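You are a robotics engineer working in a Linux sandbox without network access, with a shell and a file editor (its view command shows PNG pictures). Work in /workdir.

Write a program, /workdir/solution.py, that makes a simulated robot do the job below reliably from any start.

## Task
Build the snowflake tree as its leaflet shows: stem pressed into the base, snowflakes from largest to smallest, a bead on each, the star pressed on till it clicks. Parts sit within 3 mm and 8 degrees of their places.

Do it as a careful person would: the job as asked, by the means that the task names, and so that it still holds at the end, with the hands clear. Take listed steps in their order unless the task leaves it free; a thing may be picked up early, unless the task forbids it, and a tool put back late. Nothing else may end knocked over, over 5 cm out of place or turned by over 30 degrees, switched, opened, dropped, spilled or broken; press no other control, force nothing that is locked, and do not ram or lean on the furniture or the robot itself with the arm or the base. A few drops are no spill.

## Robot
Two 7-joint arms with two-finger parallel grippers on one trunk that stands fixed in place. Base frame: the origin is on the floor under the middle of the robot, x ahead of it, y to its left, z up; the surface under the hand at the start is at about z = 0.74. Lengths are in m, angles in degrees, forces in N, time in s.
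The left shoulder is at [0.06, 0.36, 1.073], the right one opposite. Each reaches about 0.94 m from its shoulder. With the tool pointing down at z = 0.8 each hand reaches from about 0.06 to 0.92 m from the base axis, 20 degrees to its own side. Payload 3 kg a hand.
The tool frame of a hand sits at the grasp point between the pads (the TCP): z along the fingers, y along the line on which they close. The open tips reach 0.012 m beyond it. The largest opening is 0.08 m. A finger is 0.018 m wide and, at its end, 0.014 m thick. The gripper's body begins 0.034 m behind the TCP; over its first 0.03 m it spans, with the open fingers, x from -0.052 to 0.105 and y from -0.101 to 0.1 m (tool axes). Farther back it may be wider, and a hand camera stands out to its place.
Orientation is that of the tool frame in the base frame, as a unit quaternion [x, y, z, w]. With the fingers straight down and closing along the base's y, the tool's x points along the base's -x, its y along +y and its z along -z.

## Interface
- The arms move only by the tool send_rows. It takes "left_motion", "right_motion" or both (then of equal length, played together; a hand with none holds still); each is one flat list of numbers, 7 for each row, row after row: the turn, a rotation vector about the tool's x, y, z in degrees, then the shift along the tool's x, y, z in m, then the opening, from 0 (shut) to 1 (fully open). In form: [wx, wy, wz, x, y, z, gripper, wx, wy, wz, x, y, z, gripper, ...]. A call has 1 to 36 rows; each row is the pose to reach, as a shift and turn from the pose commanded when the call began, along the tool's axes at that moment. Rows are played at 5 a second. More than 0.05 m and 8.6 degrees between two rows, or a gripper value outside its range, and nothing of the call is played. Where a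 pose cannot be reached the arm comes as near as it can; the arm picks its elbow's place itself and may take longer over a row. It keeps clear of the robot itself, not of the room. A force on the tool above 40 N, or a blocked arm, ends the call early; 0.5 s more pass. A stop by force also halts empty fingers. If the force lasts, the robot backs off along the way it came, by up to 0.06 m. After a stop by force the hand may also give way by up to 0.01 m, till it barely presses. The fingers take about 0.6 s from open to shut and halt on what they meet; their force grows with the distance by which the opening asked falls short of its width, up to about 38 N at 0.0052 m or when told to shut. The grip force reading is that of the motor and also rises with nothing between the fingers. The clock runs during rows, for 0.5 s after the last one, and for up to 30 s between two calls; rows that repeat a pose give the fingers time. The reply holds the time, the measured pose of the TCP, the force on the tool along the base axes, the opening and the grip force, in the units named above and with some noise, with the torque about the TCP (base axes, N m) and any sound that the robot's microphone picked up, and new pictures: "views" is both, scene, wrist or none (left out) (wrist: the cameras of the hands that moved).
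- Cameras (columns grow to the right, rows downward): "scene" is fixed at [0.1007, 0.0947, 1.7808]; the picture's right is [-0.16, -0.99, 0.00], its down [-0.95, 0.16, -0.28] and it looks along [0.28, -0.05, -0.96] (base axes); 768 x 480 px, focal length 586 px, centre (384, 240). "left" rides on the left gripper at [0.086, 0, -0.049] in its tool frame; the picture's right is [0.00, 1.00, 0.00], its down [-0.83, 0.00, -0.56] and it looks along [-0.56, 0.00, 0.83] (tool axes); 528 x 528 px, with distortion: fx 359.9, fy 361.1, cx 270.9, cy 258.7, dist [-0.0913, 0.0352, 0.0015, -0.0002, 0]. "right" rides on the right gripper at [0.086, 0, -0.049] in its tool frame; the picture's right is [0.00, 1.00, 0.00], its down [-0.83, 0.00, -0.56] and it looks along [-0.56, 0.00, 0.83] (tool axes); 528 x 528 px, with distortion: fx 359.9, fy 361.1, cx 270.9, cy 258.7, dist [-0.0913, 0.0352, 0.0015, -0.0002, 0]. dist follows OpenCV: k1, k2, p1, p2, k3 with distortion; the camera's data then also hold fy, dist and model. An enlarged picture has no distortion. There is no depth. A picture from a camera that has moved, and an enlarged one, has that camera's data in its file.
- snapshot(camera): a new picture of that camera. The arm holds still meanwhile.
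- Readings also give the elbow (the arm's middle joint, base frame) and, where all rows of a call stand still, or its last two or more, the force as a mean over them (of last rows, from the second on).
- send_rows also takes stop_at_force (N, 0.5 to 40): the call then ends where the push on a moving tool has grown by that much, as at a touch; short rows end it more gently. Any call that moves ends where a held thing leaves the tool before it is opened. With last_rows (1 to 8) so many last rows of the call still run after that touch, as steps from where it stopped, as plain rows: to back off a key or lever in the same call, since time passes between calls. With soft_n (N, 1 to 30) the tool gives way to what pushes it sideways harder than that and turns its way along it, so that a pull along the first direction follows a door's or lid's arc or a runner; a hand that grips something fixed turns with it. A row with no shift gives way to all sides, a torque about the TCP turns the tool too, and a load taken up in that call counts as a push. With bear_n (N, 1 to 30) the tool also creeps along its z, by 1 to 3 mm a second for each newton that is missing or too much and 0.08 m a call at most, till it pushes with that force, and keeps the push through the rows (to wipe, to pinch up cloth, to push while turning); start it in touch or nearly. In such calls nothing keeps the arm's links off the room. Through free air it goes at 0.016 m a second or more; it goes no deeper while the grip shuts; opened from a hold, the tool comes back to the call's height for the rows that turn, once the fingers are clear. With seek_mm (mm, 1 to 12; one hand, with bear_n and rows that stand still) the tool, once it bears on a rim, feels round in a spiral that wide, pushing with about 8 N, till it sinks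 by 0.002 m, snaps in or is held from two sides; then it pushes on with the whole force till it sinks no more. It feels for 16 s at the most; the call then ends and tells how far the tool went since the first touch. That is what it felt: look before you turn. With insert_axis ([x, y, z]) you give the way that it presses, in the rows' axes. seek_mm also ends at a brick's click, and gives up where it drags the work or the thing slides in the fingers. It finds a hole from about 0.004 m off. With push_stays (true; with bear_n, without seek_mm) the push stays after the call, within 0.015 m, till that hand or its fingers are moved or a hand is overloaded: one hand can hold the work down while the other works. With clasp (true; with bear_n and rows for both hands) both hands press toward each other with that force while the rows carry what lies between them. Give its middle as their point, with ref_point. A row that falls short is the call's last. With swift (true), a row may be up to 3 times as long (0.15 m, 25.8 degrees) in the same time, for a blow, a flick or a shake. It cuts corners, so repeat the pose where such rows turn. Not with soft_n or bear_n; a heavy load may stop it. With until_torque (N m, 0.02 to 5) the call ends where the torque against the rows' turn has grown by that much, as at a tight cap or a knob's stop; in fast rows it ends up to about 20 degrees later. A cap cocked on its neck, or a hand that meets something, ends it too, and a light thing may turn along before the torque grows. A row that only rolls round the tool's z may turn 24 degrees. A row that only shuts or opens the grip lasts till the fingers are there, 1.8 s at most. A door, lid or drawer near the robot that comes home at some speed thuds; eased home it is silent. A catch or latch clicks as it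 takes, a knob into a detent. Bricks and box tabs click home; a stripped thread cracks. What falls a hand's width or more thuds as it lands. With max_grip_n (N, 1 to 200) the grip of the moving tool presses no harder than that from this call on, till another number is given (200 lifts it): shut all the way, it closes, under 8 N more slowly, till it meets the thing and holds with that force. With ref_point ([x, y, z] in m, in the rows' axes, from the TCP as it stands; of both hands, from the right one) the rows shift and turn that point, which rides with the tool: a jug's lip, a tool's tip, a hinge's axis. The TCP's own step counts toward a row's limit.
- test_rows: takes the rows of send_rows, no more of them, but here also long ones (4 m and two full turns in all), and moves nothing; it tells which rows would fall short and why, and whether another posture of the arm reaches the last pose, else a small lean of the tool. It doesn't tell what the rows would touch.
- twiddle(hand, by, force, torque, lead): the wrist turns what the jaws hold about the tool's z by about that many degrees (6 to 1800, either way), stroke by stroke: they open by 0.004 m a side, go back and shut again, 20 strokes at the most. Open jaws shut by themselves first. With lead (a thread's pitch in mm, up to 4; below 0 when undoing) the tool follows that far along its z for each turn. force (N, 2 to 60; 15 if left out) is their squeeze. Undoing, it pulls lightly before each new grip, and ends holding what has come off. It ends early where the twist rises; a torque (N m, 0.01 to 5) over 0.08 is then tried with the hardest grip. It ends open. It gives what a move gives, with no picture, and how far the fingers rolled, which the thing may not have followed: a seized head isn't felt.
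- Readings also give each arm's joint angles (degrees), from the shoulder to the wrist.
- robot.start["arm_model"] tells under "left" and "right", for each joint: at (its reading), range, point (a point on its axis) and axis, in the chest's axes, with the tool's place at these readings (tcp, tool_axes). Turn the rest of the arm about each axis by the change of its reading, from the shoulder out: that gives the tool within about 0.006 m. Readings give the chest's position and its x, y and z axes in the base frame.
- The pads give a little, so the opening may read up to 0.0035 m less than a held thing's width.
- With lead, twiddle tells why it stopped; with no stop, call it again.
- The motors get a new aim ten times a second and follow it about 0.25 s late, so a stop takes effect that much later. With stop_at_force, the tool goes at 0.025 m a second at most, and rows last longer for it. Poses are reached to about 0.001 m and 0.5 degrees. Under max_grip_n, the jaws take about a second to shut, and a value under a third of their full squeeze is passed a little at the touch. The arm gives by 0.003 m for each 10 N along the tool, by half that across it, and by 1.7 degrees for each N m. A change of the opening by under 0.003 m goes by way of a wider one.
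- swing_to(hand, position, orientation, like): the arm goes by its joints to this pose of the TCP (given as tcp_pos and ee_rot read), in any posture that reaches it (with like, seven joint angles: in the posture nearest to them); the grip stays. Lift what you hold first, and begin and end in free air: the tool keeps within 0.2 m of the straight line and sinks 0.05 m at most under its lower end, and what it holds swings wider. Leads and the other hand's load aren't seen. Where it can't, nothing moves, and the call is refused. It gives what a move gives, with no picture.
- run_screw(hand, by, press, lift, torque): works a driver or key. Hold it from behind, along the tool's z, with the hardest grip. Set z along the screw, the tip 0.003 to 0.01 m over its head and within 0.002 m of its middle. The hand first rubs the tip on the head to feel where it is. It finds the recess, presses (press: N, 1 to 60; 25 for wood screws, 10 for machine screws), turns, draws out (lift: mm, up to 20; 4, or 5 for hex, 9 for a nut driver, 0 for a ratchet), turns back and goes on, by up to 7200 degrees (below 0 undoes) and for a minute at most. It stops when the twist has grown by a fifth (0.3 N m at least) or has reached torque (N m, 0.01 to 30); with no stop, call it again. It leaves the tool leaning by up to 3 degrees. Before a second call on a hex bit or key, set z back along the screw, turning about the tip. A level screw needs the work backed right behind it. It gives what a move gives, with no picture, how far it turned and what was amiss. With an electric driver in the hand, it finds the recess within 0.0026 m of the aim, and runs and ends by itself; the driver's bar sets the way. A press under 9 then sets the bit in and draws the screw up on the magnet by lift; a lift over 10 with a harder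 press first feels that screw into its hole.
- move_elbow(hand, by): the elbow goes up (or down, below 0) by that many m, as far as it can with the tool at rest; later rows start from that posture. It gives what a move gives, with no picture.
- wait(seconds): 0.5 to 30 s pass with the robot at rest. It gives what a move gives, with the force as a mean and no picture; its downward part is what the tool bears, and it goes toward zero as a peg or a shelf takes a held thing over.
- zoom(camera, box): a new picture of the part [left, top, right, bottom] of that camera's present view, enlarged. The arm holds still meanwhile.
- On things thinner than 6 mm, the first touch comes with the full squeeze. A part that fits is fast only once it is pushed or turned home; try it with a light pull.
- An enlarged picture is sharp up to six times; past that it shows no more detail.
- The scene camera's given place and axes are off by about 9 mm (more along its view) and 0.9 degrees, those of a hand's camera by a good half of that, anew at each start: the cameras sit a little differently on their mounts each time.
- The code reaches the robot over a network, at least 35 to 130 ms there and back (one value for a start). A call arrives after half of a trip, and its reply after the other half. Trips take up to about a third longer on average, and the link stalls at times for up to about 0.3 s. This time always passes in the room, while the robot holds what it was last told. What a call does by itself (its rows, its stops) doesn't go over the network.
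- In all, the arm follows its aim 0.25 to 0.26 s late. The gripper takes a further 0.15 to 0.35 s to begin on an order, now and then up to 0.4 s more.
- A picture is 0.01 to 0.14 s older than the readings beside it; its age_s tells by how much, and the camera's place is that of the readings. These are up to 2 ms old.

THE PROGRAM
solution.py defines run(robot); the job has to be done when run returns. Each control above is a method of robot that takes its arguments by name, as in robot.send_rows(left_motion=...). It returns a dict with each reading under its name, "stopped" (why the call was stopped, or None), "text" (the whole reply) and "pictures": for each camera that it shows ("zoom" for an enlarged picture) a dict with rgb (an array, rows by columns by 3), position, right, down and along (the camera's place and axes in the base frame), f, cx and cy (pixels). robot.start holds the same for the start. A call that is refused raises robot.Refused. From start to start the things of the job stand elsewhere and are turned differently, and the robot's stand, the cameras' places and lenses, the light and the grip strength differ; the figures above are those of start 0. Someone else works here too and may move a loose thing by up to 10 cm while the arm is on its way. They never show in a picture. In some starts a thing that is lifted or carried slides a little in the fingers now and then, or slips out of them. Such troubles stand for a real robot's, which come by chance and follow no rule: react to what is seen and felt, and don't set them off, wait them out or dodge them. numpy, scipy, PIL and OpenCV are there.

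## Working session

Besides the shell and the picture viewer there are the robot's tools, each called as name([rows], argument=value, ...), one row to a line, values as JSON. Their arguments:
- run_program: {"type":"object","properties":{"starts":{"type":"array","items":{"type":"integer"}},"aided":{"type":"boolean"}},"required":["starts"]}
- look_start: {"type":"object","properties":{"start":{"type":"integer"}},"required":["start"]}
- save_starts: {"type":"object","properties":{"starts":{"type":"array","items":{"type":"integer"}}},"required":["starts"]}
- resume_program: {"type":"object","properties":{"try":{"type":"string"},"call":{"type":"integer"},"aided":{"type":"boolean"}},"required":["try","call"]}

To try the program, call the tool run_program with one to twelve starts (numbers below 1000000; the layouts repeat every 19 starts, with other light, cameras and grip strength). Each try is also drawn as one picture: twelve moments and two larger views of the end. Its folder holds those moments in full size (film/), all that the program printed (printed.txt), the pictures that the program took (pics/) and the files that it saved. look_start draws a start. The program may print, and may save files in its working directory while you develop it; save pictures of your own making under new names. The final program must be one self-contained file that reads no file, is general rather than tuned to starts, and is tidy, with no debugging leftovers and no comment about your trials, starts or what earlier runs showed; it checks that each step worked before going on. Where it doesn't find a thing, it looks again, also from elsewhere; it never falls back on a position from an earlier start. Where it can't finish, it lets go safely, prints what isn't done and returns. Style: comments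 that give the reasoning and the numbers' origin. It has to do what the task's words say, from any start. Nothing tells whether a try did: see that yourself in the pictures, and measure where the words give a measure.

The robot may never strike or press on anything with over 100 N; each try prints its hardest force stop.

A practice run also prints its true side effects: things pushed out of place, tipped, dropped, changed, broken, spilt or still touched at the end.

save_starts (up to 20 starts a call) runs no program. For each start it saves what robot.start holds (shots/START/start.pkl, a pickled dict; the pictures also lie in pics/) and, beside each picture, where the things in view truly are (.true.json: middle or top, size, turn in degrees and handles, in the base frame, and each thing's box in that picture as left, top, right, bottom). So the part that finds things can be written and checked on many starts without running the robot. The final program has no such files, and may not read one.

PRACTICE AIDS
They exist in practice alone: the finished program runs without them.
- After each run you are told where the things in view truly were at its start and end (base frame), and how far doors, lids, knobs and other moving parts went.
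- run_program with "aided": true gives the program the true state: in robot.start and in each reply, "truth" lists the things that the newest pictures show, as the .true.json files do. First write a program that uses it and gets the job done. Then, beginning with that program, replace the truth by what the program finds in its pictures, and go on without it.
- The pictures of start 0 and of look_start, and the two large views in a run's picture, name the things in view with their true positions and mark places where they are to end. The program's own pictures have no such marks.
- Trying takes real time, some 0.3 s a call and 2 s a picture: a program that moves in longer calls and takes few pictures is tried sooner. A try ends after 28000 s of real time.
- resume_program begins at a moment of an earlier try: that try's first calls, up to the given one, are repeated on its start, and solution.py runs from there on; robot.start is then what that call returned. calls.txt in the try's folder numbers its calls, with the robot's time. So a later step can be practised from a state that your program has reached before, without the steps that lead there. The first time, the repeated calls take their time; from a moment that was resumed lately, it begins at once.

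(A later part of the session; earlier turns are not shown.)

```bash
cd /workdir; cat dev/p4_world.py dev/p5_arm.py
```

```text
# ------------------------------------------------------------------ the table and what is on it
# Maps have one cell for each 2 mm square of the table in reach; rows run along x and columns along y.

CELL = 0.002
MAP_CORNER = np.array([0.0, -0.8])
MAP_SHAPE = (650, 800)
CELL_PLACES = np.stack(np.indices(MAP_SHAPE), axis=-1) * CELL + MAP_CORNER


def cell_of(points):
    cells = np.round((np.asarray(points)[..., :2] - MAP_CORNER) / CELL).astype(int)
    return tuple(np.moveaxis(np.clip(cells, 0, np.array(MAP_SHAPE) - 1), -1, 0))


def within(point, radius):
    return np.linalg.norm(CELL_PLACES - point[:2], axis=-1) < radius


def widened(heights, by):
    return cv2.dilate(heights, disc(round(by / CELL)))


def stamp(heights, shape, place, corner=MAP_CORNER):
    """Raise the map to the top of each of the shape's pieces."""
    for piece in shape.pieces:
        points = apply(place, piece)
        cells = (points[:, :2] - corner) / CELL
        first = np.maximum(cells.min(axis=0).astype(int), 0)
        window = heights[tuple(map(slice, first, np.maximum(cells.max(axis=0).astype(int) + 2, first)))]
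        if window.size:
            hull = cv2.convexHull(np.round((cells - first)[:, ::-1] * 16).astype(np.int32))
            mask = cv2.fillConvexPoly(np.zeros(window.shape, np.uint8), hull, 1, shift=4)
            np.maximum(window, mask * points[:, 2].max(), out=window)


def from_above(views, colour, height):
    """Each view's score for that colour on the level plane at that height, and where it shows that plane."""
    layers = []
    for view in views:
        frame = view.frame
        camera = np.array([[view.focal[0], 0, view.centre[0]], [0, view.focal[1], view.centre[1]], [0, 0, 1]])
        plane = np.column_stack([[0, CELL, 0], [CELL, 0, 0], np.append(MAP_CORNER, height) - frame[:3, 3]])
        shown = (view.hidden == 0).astype(np.float32)
        layers.append(cv2.warpPerspective(np.dstack([view.score(colour) * shown, shown]), camera @ frame[:3, :3].T @ plane,
                                          MAP_SHAPE[::-1], flags=cv2.INTER_LINEAR | cv2.WARP_INVERSE_MAP))
    return np.moveaxis(np.array(layers), -1, 0)


def agreement(views, colour, height):
    """Mean score over the views that show a cell: high only where the colour really lies at that height."""
    scores, shown = from_above(views, colour, height)
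    return scores.sum(axis=0) / np.maximum(shown.sum(axis=0), 1)


def find_mat(views, height):
    """The mat's middle and turn as a pose, or None if the views do not show all of it."""
    mask = cv2.morphologyEx((agreement(views, "mat", height) > 0.5).astype(np.uint8), cv2.MORPH_OPEN, disc(3))
    points = CELL_PLACES[largest_patch(mask > 0)]
    if len(points) * CELL ** 2 < 0.5 * MAT_SIZE.prod():
        return None
    middle, sides, turn = cv2.minAreaRect(points.astype(np.float32))
    turn = wrapped(turn + (90 if sides[0] > sides[1] else 0), 180)
    return pose(turn_about("z", turn), [*middle, height]) if abs(np.sort(sides) - MAT_SIZE).max() < 0.06 else None


def map_ground(views, mat):
    """Heights of the table, the mat and what stands beside it."""
    table = mat[2, 3] - MAT_THICKNESS
    local = (CELL_PLACES - mat[:2, 3]) @ mat[:2, :2]
    off_mat = (abs(local) - MAT_SIZE / 2).max(axis=-1)
    ground = np.where(off_mat < 0, mat[2, 3], table).astype(np.float32)
    # A cell that any view shows as bare table has nothing on it. Of the others, the leaflet and the printer
    # are grey or white. Before the mat there is only the table's edge.
    bare = from_above(views, "table", table)[0].max(axis=0) > 0.5
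    taken = ~bare & (agreement(views, "white", table) > 0.3) & (off_mat > 0.003) & (local[..., 0] > -MAT_SIZE[0] / 2)
    taken = cv2.morphologyEx(cv2.morphologyEx(taken.astype(np.uint8), cv2.MORPH_OPEN, disc(2)), cv2.MORPH_CLOSE, disc(8))
    labels, count = ndimage.label(taken)
    for label in range(1, count + 1):
        cells = labels == label
        hull = cv2.convexHull(CELL_PLACES[cells].astype(np.float32))[:, 0]
        runs = np.roll(hull, -1, axis=0) - hull
        front = np.argmax(-runs @ mat[:2, 1] - abs(runs @ mat[:2, 0]))  # the longest edge that faces the robot
        along = (CELL_PLACES - hull[front]) @ unit(runs[front])
        behind = (CELL_PLACES - hull[front]) @ (unit(runs[front])[::-1] * [-1, 1])
        foot = cells & (behind < 0.012)
        if np.ptp(along[foot]) > 0.25 and abs(local[foot, 1].mean()) < MAT_SIZE[1] / 2:
            # A long straight foot behind the mat is the leaflet's, which is some 6 mm thick.
            cells = (along > along[foot].min() - 0.004) & (along < along[foot].max() + 0.004) & (behind > -0.001)
            rise = np.minimum(0.006 + behind * np.tan(np.radians(60)), LEAFLET_HEIGHT)
            ground[cells] = np.maximum(ground, table + rise)[cells]
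        elif cells.sum() * CELL ** 2 > 0.03 ** 2:
            ground[cells] = np.maximum(ground[cells], table + CLUTTER_HEIGHT)
    return ground


def rests(shape):
    """The ways a part can lie: its turn, its origin's height over the ground, and heights at which it shows.

    The kit holds flakes on 12 mm posts and the stem in a 16 mm block. A lying stem rests on collar and tip.
    """
    level = np.eye(3)
    return {
        "flake": [(level, 0.014, [0.016], range(0, 60, 10)), (level, 0.002, [0.004], range(0, 60, 10))],
        "bead": [(level, 0.0075, [0.004], [0])],
        "base": [(level, 0.022, [0.022], [0])],
        "stem": [(level, 0.016, [0.06, 0.09, 0.12, 0.15], [0]),
                 (turn_about("y", 93.5), 0.012, [0.007], range(0, 360, 6))],
        "star": [(level, 0.036, [0.03, 0.045], range(0, 180, 15)),
                 (turn_about("x", 90), 0.006, [0.008], range(0, 360, 15))],
    }[shape.kind]


def sightings(shape, views, world, area, count):
    """The `count` likeliest placings of a shape in an area of the map, from matching its plan to the colours."""
    rows, columns = ndimage.find_objects(ndimage.binary_dilation(area, iterations=1).astype(int))[0]
    half = round(np.linalg.norm(shape.corners, axis=1).max() / CELL) + 6
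    window = tuple(slice(max(span.start - half, 0), span.stop + half) for span in (rows, columns))
    found = []
    for turn, lift, levels, yaws in rests(shape):
        evidence = np.mean([agreement(views, shape.colour, world.mat[2, 3] + level)[window] for level in levels], axis=0)
        matches = []
        for yaw in yaws:
            plan = np.zeros((2 * half + 1,) * 2, np.float32)
            stamp(plan, shape, pose(turn_about("z", yaw) @ turn, UP * lift), np.full(2, -half * CELL))
            inside = plan > max(min(levels) - 0.005, 0)
            around = (cv2.dilate(inside.astype(np.uint8), disc(4)) > 0) & ~inside
            matches.append(cv2.filter2D(evidence, -1, inside / inside.sum() - around / around.sum()))
        best = np.max(matches, axis=0) * area[window]
        for row, column in np.argwhere((best > 0.15) & (best == cv2.dilate(best, disc(6)))):
            spot = CELL_PLACES[window][row, column]
            yaw = yaws[np.argmax([match[row, column] for match in matches])]
            found.append((best[row, column], pose(turn_about("z", yaw) @ turn, [*spot, world.level_at(spot) + lift])))
    return [place for _, place in sorted(found, key=lambda entry: -entry[0])[:count]]


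def find_all(shape, views, world, area, wanted):
    """Up to `wanted` separate placings of the shape that fit the views well, best first."""
    fits = []
    for seed in sightings(shape, views, world, area, wanted + 3):
        showing = [view for view in views if view.shows(view.project(seed[:3, 3]))]
        # A bead's plan says nothing about its axis: it may also lean on something or lie on its side.
        starts = [np.eye(3)] + [turn_about("z", way) @ turn_about("y", tilt) for tilt, ways in ((45, 360), (90, 180))
                                for way in range(0, ways, 60) if shape is BEAD]
        best = None, 0.0
        for start in starts:
            if best[1] < 0.85:
                trial = fit(shape, seed @ pose(start), showing, [20, 20, 20, 5, 5, 6])
                best = max(best, trial, key=lambda entry: entry[1])
        if best[1] > GOOD_FIT:
            fits.append(best)
    places = []
    for place, _ in sorted(fits, key=lambda entry: -entry[1]):
        if all(np.linalg.norm(place[:3, 3] - other[:3, 3]) > 0.015 for other in places):
            places.append(world.rested(shape, shape.upright(place)))
    return places[:wanted]


class Part:
    """A loose part and where it was last seen."""

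    def __init__(self, name, shape, place):
        self.name, self.shape, self.place = name, shape, place


class World:
    """What is known of the table: the ground, the loose parts and the tree so far."""

    def __init__(self):
        self.mat = None
        self.ground = np.full(MAP_SHAPE, TABLE_GUESS + LEAFLET_HEIGHT, np.float32)  # till it is mapped
        self.fixtures = np.zeros(MAP_SHAPE, np.float32)  # the posts and blocks that hold the parts
        self.loose = []
        self.tree = None  # the top of the base's hole, turned as the mat is
        self.built = []  # shapes on the tree, each with its seat in the tree's frame

    def on_mat(self, points, margin=0.0):
        local = (np.asarray(points)[..., :2] - self.mat[:2, 3]) @ self.mat[:2, :2]
        return np.all(abs(local) < MAT_SIZE / 2 + margin, axis=-1)

    def level_at(self, point):
        return self.mat[2, 3] - (0.0 if self.on_mat(point) else MAT_THICKNESS)

    def rested(self, shape, place):
        """The placing made exact where it is within the fit's error of lying flat on its support."""
        for turn, lift, _, _ in rests(shape):
            up = place[:3, :3] @ turn.T @ UP
            height = self.level_at(place[:3, 3]) + lift
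            if angle_between(up, UP) < (11 if shape is BEAD else 4) and abs(place[2, 3] - height) < 0.003:
                return pose(turn_between(up, UP) @ place[:3, :3], [*place[:2, 3], height])
        return place

    def note_fixture(self, part):
        """A part that stands clear of the ground stands on something that will stay there."""
        radius, top = {"flake": (0.011, 0.020), "stem": (0.026, 0.016), "star": (0.004, 0.014)}[part.shape.kind]
        self.fixtures[within(part.place[:3, 3], radius)] = self.mat[2, 3] + top

    def heights(self, without=None, built=None):
        """The height map, less one loose part, with the tree as built so far or as given."""
        heights = np.maximum(self.ground, self.fixtures)
        for part in self.loose:
            if part is not without:
                stamp(heights, part.shape, part.place)
        for shape, seat in self.built if built is None else built:
            stamp(heights, shape, self.tree @ seat)
        return heights


# ------------------------------------------------------------------ the arms
# The hand's measures are in mm in the tool frame, from the robot's description and from side views.

PAD_MIDDLE = 0.003  # beyond the TCP
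FULL_OPENING = 0.08
UPPER_ARM, FOREARM, WRIST_OFFSET, WRIST_HEIGHT = 0.327, 0.393, 0.088, 0.207  # from start["arm_model"]
HAND_BOXES = [
    box((-21, 21), (-103, 103), (-75, -34)),  # palm
    box((-32, 32), (-105, 105), (-108, -75)),  # back of the hand
    box((-53, -21), (-18, 18), (-86, -44)),  # box on the side away from the camera
    apply(pose(turn_about("y", -34), [0.086, 0, -0.049]), box((-12, 12), (-13, 13), (-26, -2))),  # camera
    apply(pose(turn_about("y", -21), [0.026, 0, -0.089]), box((0, 62), (-5, 5), (-10, 0))),  # its rod
]


class Mishap(Exception):
    """A step did not work; it can be done over after a new look."""


class GiveUp(Exception):
    """The job cannot go on."""


class Load:
    """What is in the fingers: its shape, its placing in the tool frame, and the gap that it keeps open."""

    def __init__(self, shape, placing, gap):
        self.shape, self.placing, self.gap = shape, placing, gap


def finger_pieces(gap):
    """Pad, slanting link and root of both fingers, as convex pieces with eight corners."""
    link = np.array([(x, y, z) for x in (-10, 10) for pair in (((16, -24), (7, -5)), ((26, -24), (14, -5)))
                     for y, z in pair]) / 1000
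    one = [box((-9, 9), (0, 14), (-5.5, 12)), link, box((-10.5, 10.5), (11, 26), (-34, -22))]
    return [(piece + [0, gap / 2, 0]) * [1, side, 1] for piece in one for side in (1, -1)]


def skin(corners, spacing):
    """Points on the faces of a piece with eight corners."""
    cube = corners.reshape(2, 2, 2, 3)
    counts = [int(np.linalg.norm(np.diff(cube, axis=axis), axis=-1).max() / spacing) + 2 for axis in range(3)]
    shares = np.array(list(itertools.product(*(np.linspace(0, 1, count) for count in counts))))
    shares = shares[np.any((shares == 0) | (shares == 1), axis=1)]
    return np.einsum("ni,nj,nk,ijkc->nc", *(np.column_stack([1 - share, share]) for share in shares.T), cube)


def tube(low, high, radius):
    """Points on a tube along z, close enough together that the stem cannot pass between them."""
    return np.vstack([ring(radius, height, int(radius * 750)) for height in np.arange(low, high, 0.008)])


@functools.lru_cache(maxsize=None)
def finger_skin(gap_mm):
    return np.vstack([skin(piece, 0.003) for piece in finger_pieces(gap_mm / 1000)])


def heading_of(hand):
    """Where the hand's camera would point if the hand were stood upright."""
    return bearing(turn_between(hand[:3, 2], -UP) @ hand[:3, 0])


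class Arm:
    """One arm: its readings, its camera, a rough model of its posture, and its moves."""

    def __init__(self, robot, side, readings):
        self.robot, self.side, self.readings = robot, side, readings
        self.sign = 1 if side == "left" else -1
        self.lens = Lens()
        self.opening = self.gap
        self.load = None
        self.clicked = False
        self.mount = np.linalg.inv(self.hand) @ View(robot.start["pictures"][side], self.lens).given
        model = robot.start["arm_model"][side]
        chest = pose(np.array(readings["chest axes"]).T, readings["chest position"])
        self.shoulder = apply(chest, model["point"][1])
        # The hand's turn against the wrist's offset with the last joint in the middle of its range.
        offset = np.subtract(model["point"][6], model["point"][5]) @ np.array(model["tool_axes"]).T
        sense = np.sign(np.dot(model["axis"][6], model["tool_axes"][2]))
        self.middle_roll = -bearing(offset) + sense * (np.mean(model["range"][6]) - model["at"][6])
        # The wrist has a handle that points along that offset in the same middle position.
        handle = apply(pose(turn_about("z", -self.middle_roll)), box((30, 92), (-24, 24), (-150, -108)))
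        self.body = np.vstack([skin(piece, 0.006) for piece in HAND_BOXES + [handle]]
                              + [tube(-0.25, -0.108, 0.046)])
        self.forearm = tube(-0.05, 0.25, 0.12) * [0.5, 1, 1]  # twice as wide as it is high

    @property
    def hand(self):
        return pose(Rotation.from_quat(self.readings[self.side + "_ee_rot"]).as_matrix(),
                    self.readings[self.side + "_tcp_pos"])

    @property
    def gap(self):
        return self.readings[self.side + "_finger_gap"]

    def posture(self, hand):
        """The arm with its elbow up: wrist frame (z up the forearm), stretch, roll from mid range and wrist bend."""
        tool = hand[:3, 2]
        above = hand[:3, 3] - WRIST_HEIGHT * tool
        offset = unit((above - self.shoulder) * [1, 1, 0])
        level = np.cross(UP, offset)
        for _ in range(3):
            wrist = above - WRIST_OFFSET * offset
            stretch = np.linalg.norm(wrist - self.shoulder)
            cosine = (stretch ** 2 + FOREARM ** 2 - UPPER_ARM ** 2) / (2 * stretch * FOREARM)
            # The forearm's axis dips 12 degrees under the line from elbow to wrist.
            slope = np.arcsin((wrist - self.shoulder)[2] / stretch) - np.arccos(np.clip(cosine, -1, 1)) - np.radians(12)
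            forearm = unit((wrist - self.shoulder) * [1, 1, 0]) * np.cos(slope) + UP * np.sin(slope)
            # The wrist's hinge lies across forearm and tool; where these are nearly in line it stays level.
            hinge = np.cross(forearm, tool)
            hinge = unit(hinge * np.sign(unit(hinge) @ level + 0.3) + 0.1 * level)
            offset = unit(np.cross(tool, hinge))
        roll = wrapped(-bearing(offset @ hand[:3, :3]) - self.middle_roll)
        bend = np.degrees(np.arctan2(forearm @ offset, forearm @ tool))
        frame = pose(np.column_stack([np.cross(forearm, hinge), hinge, -forearm]), wrist)
        return frame, stretch, roll, bend

    def strain(self, hand):
        """0 for an easy pose, some units near a limit of the arm, infinite beyond it.

        The arm is straight at 0.72, rolls 164 degrees each way and bends back by 33 at the wrist.
        """
        _, stretch, roll, bend = self.posture(hand)
        if not (0.2 < stretch < 0.713 and abs(roll) < 152 and bend > -22):
            return np.inf
        return 4 * (ramp(stretch, 0.66, 0.713) + ramp(abs(roll), 110, 152) + ramp(bend, 20, -22))

    def rise_needed(self, hand, heights, gap, load=()):
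        """How far the hand has to go up (or may go down) for it, the forearm and these tool points to clear the map."""
        points = np.vstack([apply(hand, np.vstack([self.body, finger_skin(round(gap * 1000)), *load])),
                            apply(self.posture(hand)[0], self.forearm)])
        return float(np.max(heights[cell_of(points)] - points[:, 2]))

    def glide(self, start, end, step, angle=6):
        """Poses after `start` up to `end`, so far apart at most, turning the way that the last joint allows."""
        headings = np.array([heading_of(start), heading_of(end)])
        sweep = bearing(end[:3, 3] - self.shoulder) - bearing(start[:3, 3] - self.shoulder)
        expected = sweep - (self.posture(end)[2] - self.posture(start)[2])
        swing = expected + wrapped(headings[1] - headings[0] - expected)
        first, last = (turn_about("z", -heading) @ hand[:3, :3] for heading, hand in zip(headings, (start, end)))
        tilt = Rotation.from_matrix(last @ first.T).as_rotvec()
        shift = end[:3, 3] - start[:3, 3]
        count = int(max(np.linalg.norm(shift) / step, (abs(swing) + np.degrees(np.linalg.norm(tilt))) / angle)) + 1
        return [pose(turn_about("z", headings[0] + swing * share) @ turn_by(tilt * share) @ first,
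                     start[:3, 3] + shift * share) for share in np.arange(1, count + 1) / count]

    def rows(self, poses):
        """Rows from the measured pose. The robot adds them to its commanded pose, which works off the arm's sag."""
        steps = np.linalg.inv(self.hand) @ np.array(poses)
        rows = np.column_stack([Rotation.from_matrix(steps[:, :3, :3]).as_rotvec(degrees=True), steps[:, :3, 3],
                                np.full(len(steps), min(self.opening / FULL_OPENING, 1.0))])
        return {self.side + "_motion": rows.ravel().tolist()}

    def reaches(self, *poses):
        """The robot's own verdict on going through these poses."""
        path = [self.hand]
        for end in poses:
            path += self.glide(path[-1], end, 1.0, 60)
        return "fall short" not in self.robot.test_rows(**self.rows(path[1:]))["text"]

    def send(self, poses, **options):
        """Play the poses. Returns why the arm stopped short, or None; raises Mishap if the load is lost."""
        for first in range(0, len(poses), 20):  # 20 rows stay under half a turn from where their call began
            shift, turn = difference(self.hand, poses[first])
            if shift > 0.049 or turn > 8.5:
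                return "it fell behind"
            reply = self.robot.send_rows(**self.rows(poses[first:first + 20]), **options)
            self.readings.update(reply)
            self.clicked |= bool(re.search(r"heard:.*(snap|click)", reply["text"]))
            if self.load and self.gap < self.load.gap - 0.003:
                self.load = None
                raise Mishap("it slipped out of the fingers")
            if reply["stopped"]:
                return reply["stopped"]
        return None

    def line(self, end, step=0.02, **options):
        """A straight move in rows of this length. The last row is repeated for the arm to come to rest."""
        return self.send(self.glide(self.hand, end, step) + [end], **options)

    def settle(self, end, near=0.001):
        """Go there and work off what the joints' friction leaves, which is up to 2 mm."""
        for _ in range(3):
            if np.any(np.array(difference(self.hand, end)) > (near, 0.7)):
                self.line(end)

    def travel(self, end, heights):
        """Go to a pose as low as 25 mm of room under and around arm and load allow, and straight down at the end."""
        path = [self.hand] + self.glide(self.hand, end, 0.015, 3.5)
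        room = widened(heights, 0.025)
        load = [apply(self.load.placing, self.load.shape.corners)] if self.load else []
        levels = np.array([hand[2, 3] + max(0.0, self.rise_needed(hand, room, self.gap, load) + 0.025) for hand in path])
        # One hill without dips, begun a step early and ended a step late.
        levels = np.minimum(np.maximum.accumulate(levels), np.maximum.accumulate(levels[::-1])[::-1])
        over = [shifted(hand, UP * (level - hand[2, 3])) for hand, level in zip(path, ndimage.maximum_filter1d(levels, 3))]
        across = [hand for before, after in zip(over, over[1:]) for hand in self.glide(before, after, 0.02)]
        # The arm cuts corners unless their pose is repeated.
        stopped = self.send(self.glide(path[0], over[0], 0.03) + [over[0]] + across[1::2] + [over[-1]] * 2
                            + self.glide(over[-1], end, 0.025) + [end])
        if stopped or difference(self.hand, end)[0] > 0.012:
            raise Mishap(f"the {self.side} hand did not get to where it was sent ({stopped})")

    def set_fingers(self, opening, force=None):
        self.opening, self.load = opening, None
        self.send([self.hand] * 2, **({"max_grip_n": force} if force else {}))

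    def look(self, points=None):
        """A picture of the whole view, or enlarged as far as still shows these points."""
        picture = self.robot.start["pictures"][self.side]
        size = len(picture["rgb"])
        half = size / 2
        if points is not None:
            local = apply(np.linalg.inv(self.hand @ self.mount @ self.lens.seat), points)
            pixels = local[:, :2] / np.maximum(local[:, 2:], 0.005) * picture["f"] + [picture["cx"], picture["cy"]]
            low, high = np.clip([pixels.min(axis=0), pixels.max(axis=0)], 0, size)
            half = max((high - low).max() / 2 + 20, size / 8)
        if half < 0.4 * size:
            middle = np.clip((low + high) / 2, half, size - half)
            reply = self.robot.zoom(camera=self.side, box=np.round([*(middle - half), *(middle + half)]).tolist())
        else:
            reply = self.robot.snapshot(camera=self.side)
        self.readings.update(reply)
        view = View(reply["pictures"]["zoom" if half < 0.4 * size else self.side], self.lens)
        self.hide_in(view)
        return view

    def hide_in(self, view, pieces=()):
        """Mark the fingers, and these pieces of the hand, as hiding what lies behind them in the view."""
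        mask = np.zeros_like(view.hidden)
        cover(mask, finger_pieces(self.gap) + list(pieces), self.hand, view)
        view.hidden |= cv2.dilate(mask, disc(round(self.lens.doubt * view.pixels_per_metre(self.hand[:3, 3])) + 2))
```

```bash
cd /workdir; cat dev/p6_plan.py; sed -n 1,250p dev/p7_job.py
```

```text
# ------------------------------------------------------------------ choosing grips

SLACK = 0.010  # the fingers open this much wider than the part
TIP_ROOM = 0.0015  # kept between the hand and what is under it
QUIET_FALL = 0.075  # a part may slide this far down the stem without a thud


def grips(shape, place):
    """Hand poses with the middle of the pads on the part, each with the width held and a cost for awkwardness."""
    if shape.kind == "flake":
        # The pads meet the outer corners of two neighbouring diamonds and stay outside the branches, which
        # end at 0.42 of the radius. The hub then lies clear of the palm and in plain view of the camera.
        for notch, lean in itertools.product(range(30, 360, 60), (0, 15)):
            pads = towards(notch) * (0.5 * shape.radius + 0.009) + UP * 0.003
            yield place @ pose(hand_turn(notch + 180, lean), pads), 1.08 * shape.radius, lean / 5
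        return
    pads = apply(place, [0, 0, 0.149 if shape is STEM else 0])  # the stem's tip then stays 16 mm short of the palm
    width = {"bead": 0.021, "stem": 0.007, "star": 0.012}[shape.kind]
    if shape is STAR:
        headings = [(bearing(place[:3, 0]) + way, 0) for way in (0, 180)]
    elif abs(place[2, 2]) > 0.97:
        headings = [(way, 0) for way in range(0, 360, 15)]
    else:  # the pads have to close across the axis; a bead is round enough to allow for a little less
        headings = [(bearing(place[:3, 2]) + way + skew, abs(skew) / 5)
                    for way in (0, 180) for skew in ((0, -15, 15) if shape is BEAD else (0,))]
    # Off the pads' middle, the fingers fit beside the mat's edge or the leaflet's foot.
    for (heading, cost), lean, aside in itertools.product(headings, (0, 17, -15, 34), (0, -0.003, 0.003)):
        yield (pose(hand_turn(heading, lean), pads + towards(heading) * aside), width,
               cost + abs(lean) / 12 + abs(aside) * 500)


class Room:
    """A height map with the margins that a hand needs at rest (2 mm) and would like to have (12 mm)."""

    def __init__(self, heights):
        self.tight, self.easy = widened(heights, 0.002), widened(heights, 0.012)


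class Target:
    """Where a part is to go, the map of what it meets there, and how far from there it may be let go."""

    def __init__(self, seat, heights, most_fall=0.002):
        self.seat, self.room, self.most_fall = seat, Room(heights), most_fall

    def best_hand(self, arm, shape, placing, width, coming_from):
        """The cheapest hand pose that seats a part so held: (cost, pose, how far above it the hand has to stop)."""
        options = []
        for spin, flip in itertools.product(range(0, 360, shape.step or 15), (0, 180) if shape.flips else (0,)):
            hand = self.seat @ pose(turn_about("z", spin) @ turn_about("x", flip)) @ np.linalg.inv(placing)
            if hand[2, 2] < 0.1:
                options.append((angle_between(hand[:3, 2], -UP) / 12 + difference(hand, coming_from)[1] / 60
                                + max(arm.strain(hand), arm.strain(shifted(hand, UP * self.most_fall))), hand))
        best = np.inf, None, None
        for cost, hand in sorted(options, key=lambda option: option[0]):
            if cost >= best[0]:
                break
            fall = max(0.0, arm.rise_needed(hand, self.room.tight, width + SLACK) + TIP_ROOM)
            cost += 20 * fall + 12 * ramp(fall, QUIET_FALL, QUIET_FALL + 0.015)
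            if fall <= self.most_fall and cost < best[0]:
                best = cost, hand, fall
        return best


def plans(arms, part, heights, target):
    """Ways to pick the part up and bring it to the target, cheapest first: (cost, arm, hand pose, width, end pose).

    The cost adds up the arm's strain, the hand's lean, its nearness to other things and the part's fall.
    """
    room = Room(heights)
    picks = []
    for (pads, width, cost), arm in itertools.product(grips(part.shape, part.place), arms):
        hand = pads @ pose(place=-UP * PAD_MIDDLE)
        cost += arm.strain(hand) + 15 * max(0.0, -arm.sign * hand[1, 3])  # each hand is best on its own side
        if hand[2, 2] < -0.7 and cost < np.inf:
            picks.append((cost, arm, hand, width))
    found, ends = [], {}
    for cost, arm, hand, width in sorted(picks, key=lambda pick: pick[0]):
        if len(found) >= 4 and cost > found[0][0]:
            break
        rise = max(0.0, arm.rise_needed(hand, room.tight, width + SLACK) + TIP_ROOM)
        if rise > 0.007:  # the part would be at the pads' very edge
            continue
        hand = shifted(hand, UP * rise)
        cost += 300 * rise + 4 * ramp(arm.rise_needed(hand, room.easy, width + SLACK), 0, 0.01)
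        placing = np.linalg.inv(hand) @ part.place
        key = arm, *np.round(placing[:3, 2:].ravel(), 3)  # grips that differ by a turn about the part's axis end alike
        if key not in ends:
            ends[key] = target.best_hand(arm, part.shape, placing, width, hand)
        more, end, _ = ends[key]
        if end is not None:
            found = sorted(found + [(cost + more, arm, hand, width, end)], key=lambda plan: plan[0])
    return found


# ------------------------------------------------------------------ the job

TRIES = 6
TOUCH = 3  # N; the force readings scatter by 1 N
GRIP_FORCE = {"flake": 25, "bead": 15, "stem": 200, "star": 200}  # 200 is no limit: these two are pressed
# Each hand's views for calibration and survey: aim from the mat's middle (y toward the hand's side), distance,
# heading and lean. Steep and slanting views from opposite sides tell the mat's height from the camera's
# seat; no heading is along the grid, whose thin lines drop out along rows of pixels.
SURVEY = [((0.0, 0.14), 0.40, 200, 25), ((0.0, 0.16), 0.44, 240, -5), ((0.03, 0.16), 0.44, 155, -5),
          ((0.0, 0.08), 0.44, 110, -5), ((0.0, 0.20), 0.38, 65, 34), ((0.02, 0.10), 0.37, 20, 34)]


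def seat_of(shape, level=0):
    """A part's place in the tree's frame. The collar is 24 mm high, a flake 4 mm and a bead 15 mm.

    The leaflet's view from above has the green flakes' tips and the star along the mat, and the white
    flakes' tips between the green ones.
    """
    height = {"stem": 0.0, "flake": 0.026 + 0.019 * level, "bead": 0.0355 + 0.019 * level, "star": 0.193}[shape.kind]
    return pose(turn_about("z", 90 if shape.colour in ("green", "gold") else 0), UP * height)


FINISHED_TREE = [(BASE, np.eye(4)), (STEM, np.eye(4))] + [(flake, seat_of(flake, level))
                                                          for level, flake in enumerate(FLAKES)]


class Builder:
    def __init__(self, robot):
        self.robot = robot
        readings = dict(robot.start)
        self.arms = [Arm(robot, side, readings) for side in ("left", "right")]
        self.world = World()
        self.parked = set()
        self.unfound = []  # names and shapes of the parts whose place is not known
        self.to_do = (["stem"] + [f"{kind} {level + 1}" for level in range(7) for kind in ("flake", "bead")] + ["star"])

    def other(self, arm):
        return self.arms[arm is self.arms[0]]

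    # ---- looking

    def viewpoint(self, arm, aim, distance, heading, lean):
        """The hand pose that has `aim` in the middle of the picture, moved toward easy reach if need be."""
        hand = pose(hand_turn(heading, lean))
        camera = hand @ arm.mount
        hand = shifted(hand, aim - distance * camera[:3, 2] - camera[:3, 3])
        easy = unit((arm.shoulder + [0.45, 0, 0] - hand[:3, 3]) * [1, 1, 0])
        for moved in np.arange(0, 0.25, 0.02):
            if arm.strain(shifted(hand, easy * moved)) < 5:
                return shifted(hand, easy * moved)
        return None

    def view_from(self, arm, aim, distance, heading, lean):
        """A list of the one view taken from there, or an empty one if the hand cannot get there."""
        hand = self.viewpoint(arm, aim, distance, heading, lean)
        if hand is None or not self.reaches(arm, hand):
            return []
        self.go(arm, hand)
        return [arm.look()]

    def park(self, arm):
        """Out of the other hand's way, with the camera looking at the tree's top from the side."""
        if arm not in self.parked:
            aim = np.array([0.6, 0, 0.95]) if self.world.tree is None else self.world.tree[:3, 3] + UP * 0.15
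            sight = aim - (arm.shoulder + [0.33, 0.15 * arm.sign, 0.02])
            lean = angle_between(unit(sight), -UP) - 34  # the camera looks 34 degrees off the fingers
            hand = self.viewpoint(arm, aim, np.linalg.norm(sight), bearing(-sight), -lean)
            arm.travel(hand, self.world.heights())
            self.parked.add(arm)

    def reaches(self, arm, *poses):
        self.park(self.other(arm))
        return arm.reaches(*poses)

    def go(self, arm, hand, without=None):
        self.park(self.other(arm))
        self.parked.discard(arm)
        arm.travel(hand, self.world.heights(without))

    def survey(self):
        """Find the mat, calibrate both cameras on it, map the ground and find the parts."""
        world, views = self.world, []
        height = TABLE_GUESS + MAT_THICKNESS
        for aim in ((0.58, 0.15), (0.45, 0.3), (0.72, 0.2), (0.6, 0.0)):
            for arm in self.arms:
                views += self.view_from(arm, np.array([aim[0], aim[1] * arm.sign, height]), 0.52, 180, 15)
                views[-1].learn_cast()
            world.mat = find_mat(views, height)
            if world.mat is not None:
                break
        else:
            raise GiveUp("the mat was not found")
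        results = []
        for arm in reversed(self.arms):
            own = []
            for turn in (0, 12):  # a second round, turned a little, if the grid does not fit
                for (ahead, aside), distance, heading, lean in SURVEY:
                    own += self.view_from(arm, apply(world.mat, [ahead, aside * arm.sign, 0]), distance,
                                          (heading + turn) * arm.sign, lean)
                *result, share = calibrate(own[::-1] if turn else own)
                if share > 0.7:
                    break
            else:
                raise GiveUp(f"the {arm.side} camera could not be calibrated")
            arm.lens.doubt = 0.0008
            results.append(result)
            views += own
        height, turn = np.mean(results, axis=0)
        world.mat = pose(turn_about("z", wrapped(turn, 90)), find_mat(views, height)[:3, 3])
        world.ground = map_ground(views, world.mat)
        self.unfound = ([("base", BASE), ("stem", STEM), ("star", STAR)] + [("bead", BEAD)] * 7
                        + [(f"flake {level + 1}", flake) for level, flake in enumerate(FLAKES)])
        self.find_in(views, world.on_mat(CELL_PLACES, 0.15))
        for part in world.loose:
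            if part.shape is not BEAD:
                world.note_fixture(part)

    def find_in(self, views, area):
        """Look for the unfound parts in these views, within an area of the map."""
        world = self.world
        area = area & (world.ground < world.mat[2, 3] + 0.03)
        for name, shape in dict.fromkeys(self.unfound):
            free = area.copy()
            for part in world.loose:
                if part.shape.colour == shape.colour:
                    free &= ~within(part.place[:3, 3], part.shape.radius + 0.004)
            if world.tree is not None and shape is not BASE:
                free &= ~within(world.tree[:3, 3], 0.015)
            for place in find_all(shape, views, world, free, self.unfound.count((name, shape))):
                self.unfound.remove((name, shape))
                if shape is BASE:
                    world.tree = pose(world.mat[:3, :3], [*place[:2, 3], world.mat[2, 3] - BASE.bottom])
                    world.built = world.built or [(BASE, np.eye(4))]
                else:
                    world.loose.append(Part(name, shape, place))

    def search(self, near):
        """Look for the unfound parts: first round a point, then ever wider over the whole mat."""
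        world = self.world
        rounds = [(near, 0.30, within(near, 0.16))] if near is not None else []
        rounds += [(apply(world.mat, [ahead, aside, 0]), 0.40, world.on_mat(CELL_PLACES, 0.2))
                   for ahead, aside in ((0, 0.2), (0, -0.2), (0.1, 0), (-0.1, 0))]
        for aim, distance, area in rounds:
            if not self.unfound:
                return
            arm = min(self.arms, key=lambda arm: apart(arm.shoulder, aim))
            aim = np.array([aim[0], aim[1], world.mat[2, 3]])
            views = []
            for heading, lean in ((230, 10), (160, 10), (90, 15), (30, 34)):
                views += self.view_from(arm, aim, distance, heading * arm.sign, lean)
            self.find_in(views, area)

    def lose_sight_of(self, part, near):
        """The part is not where it was thought to be: forget that place and search from `near`."""
        if part in self.world.loose:
            self.world.loose.remove(part)
        self.unfound.append((part.name, part.shape))
        self.search(near)

    def inspect(self, arm, part):
        """Refine the part's place from where the hand is; returns how far it was off (m, degrees)."""
        shape, before = part.shape, part.place
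        view = arm.look(apply(before, shape.corners * 1.15))
        flat = abs(before[2, 2]) > 0.9999
        place, quality = fit(shape, before, [view], [1, 1, 8, 5, 5, 0.5] if flat else [10, 10, 10, 5, 5, 2], reach=0.008)
        if quality < GOOD_FIT:
            raise Mishap("it is not where it was seen")
        if shape.step == 0:  # the fit cannot tell a round part's turn about its axis
            place = pose(turn_between(before[:3, 2], place[:3, 2]) @ before[:3, :3], place[:3, 3])
        part.place = self.world.rested(shape, place)
        return difference(before, part.place)

    def inspect_load(self, arm, views):
        """Refine how the part lies in the fingers. It turns most easily about the line between the pads."""
        load, pivot = arm.load, arm.hand @ pose(place=UP * PAD_MIDDLE)
        lever = np.linalg.norm(apply(load.placing, load.shape.corners), axis=1).max()
        group = STEM_OVER_BASE if load.shape is STEM else [(load.shape, np.eye(4))]
        best = None, 0.0
        for steps in (0, 1, -1, 2, -2, 3, -3):
            if best[1] < 0.7:
                guess = pivot @ pose(turn_by([0, steps * 0.008 / lever, 0])) @ np.linalg.inv(pivot) @ arm.hand @ load.placing
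                best = max(best, fit_group(group, guess, views, [3, 8, 5, 2.5, 1.5, 1.5], pivot, 0.008),
                           key=lambda entry: entry[1])
        if best[1] < GOOD_FIT:
            raise Mishap("it cannot be made out in the fingers")
        before, after = load.placing, np.linalg.inv(arm.hand) @ best[0]
        if load.shape.step == 0:
            after = pose(turn_between(before[:3, 2], after[:3, 2]) @ before[:3, :3], after[:3, 3])
        load.placing = after
        for view in views:
            mask = np.zeros_like(view.hidden)
            cover(mask, load.shape.pieces, best[0], view)
            view.hidden |= cv2.dilate(mask, disc(3))
        return difference(before, after)

    def tree_top(self):
        """What shows of the tree from above: the base or the last flake, and the stem above what is on it."""
        built = self.world.built
        if len(built) == 1:
            return built
        stem = bare_stem(max([0.024] + [seat[2, 3] + shape.top for shape, seat in built[2:]]))
        return [(stem, np.eye(4)), [entry for entry in built if entry[0].kind in ("base", "flake")][-1]]

    def inspect_tree(self, views):
        """Refine where the tree stands. Its base lies loose, so it may have been moved."""
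        world = self.world
        doubt = [1, 1, 0.1, 0.3, 0.3, 0.3] if len(world.built) > 1 else [0.01, 0.01, 0.01, 3, 3, 0.3]
        place, quality = fit_group(self.tree_top(), world.tree, views, doubt)
        if quality < 0.35:
            raise Mishap("the tree is not where it was seen")
        world.tree = pose(turn_between(UP, place[:3, 2]) @ world.mat[:3, :3], [*place[:2, 3], world.tree[2, 3]])

    # ---- handling

    def choose(self, parts, target, built=None):
        """The part nearest to the target that can be brought there, with arm, grip and width; or None."""
        for part in sorted(parts, key=lambda part: apart(part.place[:3, 3], target.seat[:3, 3])):
            for _, arm, hand, width, end in plans(self.arms, part, self.world.heights(part, built), target)[:8]:
                if self.reaches(arm, shifted(hand, UP * 0.06), hand, shifted(end, UP * (target.most_fall + 0.03)),
                                shifted(end, UP * target.most_fall)):
                    return part, arm, hand, width
        return None

    def pick(self, part, arm, hand, width):
        """Grip the part and lift it clear. False if it has shifted so far that the grip has to be chosen anew."""
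        shape = part.shape
        placing = np.linalg.inv(hand) @ part.place
        above = UP * max(0.04, apply(part.place, shape.corners)[:, 2].max() + 0.027 - hand[2, 3])
        self.go(arm, shifted(hand, above))
        arm.set_fingers(width + SLACK)
        shift, turn = self.inspect(arm, part)
        if shift > 0.003 or turn > 12:
            return False
        hand = shifted(hand, part.place[:3, 3] - apply(hand, placing[:3, 3])) if shape.step == 0 else (
            part.place @ np.linalg.inv(placing))
        arm.settle(shifted(hand, above))
        if arm.line(hand, 0.004, stop_at_force=TOUCH) and arm.hand[2, 3] > hand[2, 3] + 0.003:
            raise Mishap("the fingers met something on the way down")
        arm.settle(pose(hand[:3, :3], [*hand[:2, 3], max(hand[2, 3], min(arm.hand[2, 3], hand[2, 3] + 0.001))]))
        if self.inspect(arm, part)[0] > 0.003:
            arm.line(shifted(arm.hand, above))
            return False
        arm.set_fingers(0.0, GRIP_FORCE[shape.kind])
        if not width - 0.0045 < arm.gap < width + 0.003:
            raise Mishap(f"the fingers closed to {arm.gap * 1000:.0f} mm, not on its {width * 1000:.0f} mm")
        placing = np.linalg.inv(arm.hand) @ part.place
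        # Closing draws the part into the middle between the pads.
        placing[1, 3] -= apply(placing, [0, 0, 0.149 if shape is STEM else 0])[1] * (shape.kind != "flake")
        arm.load = Load(shape, placing, arm.gap)
        self.world.loose.remove(part)
```

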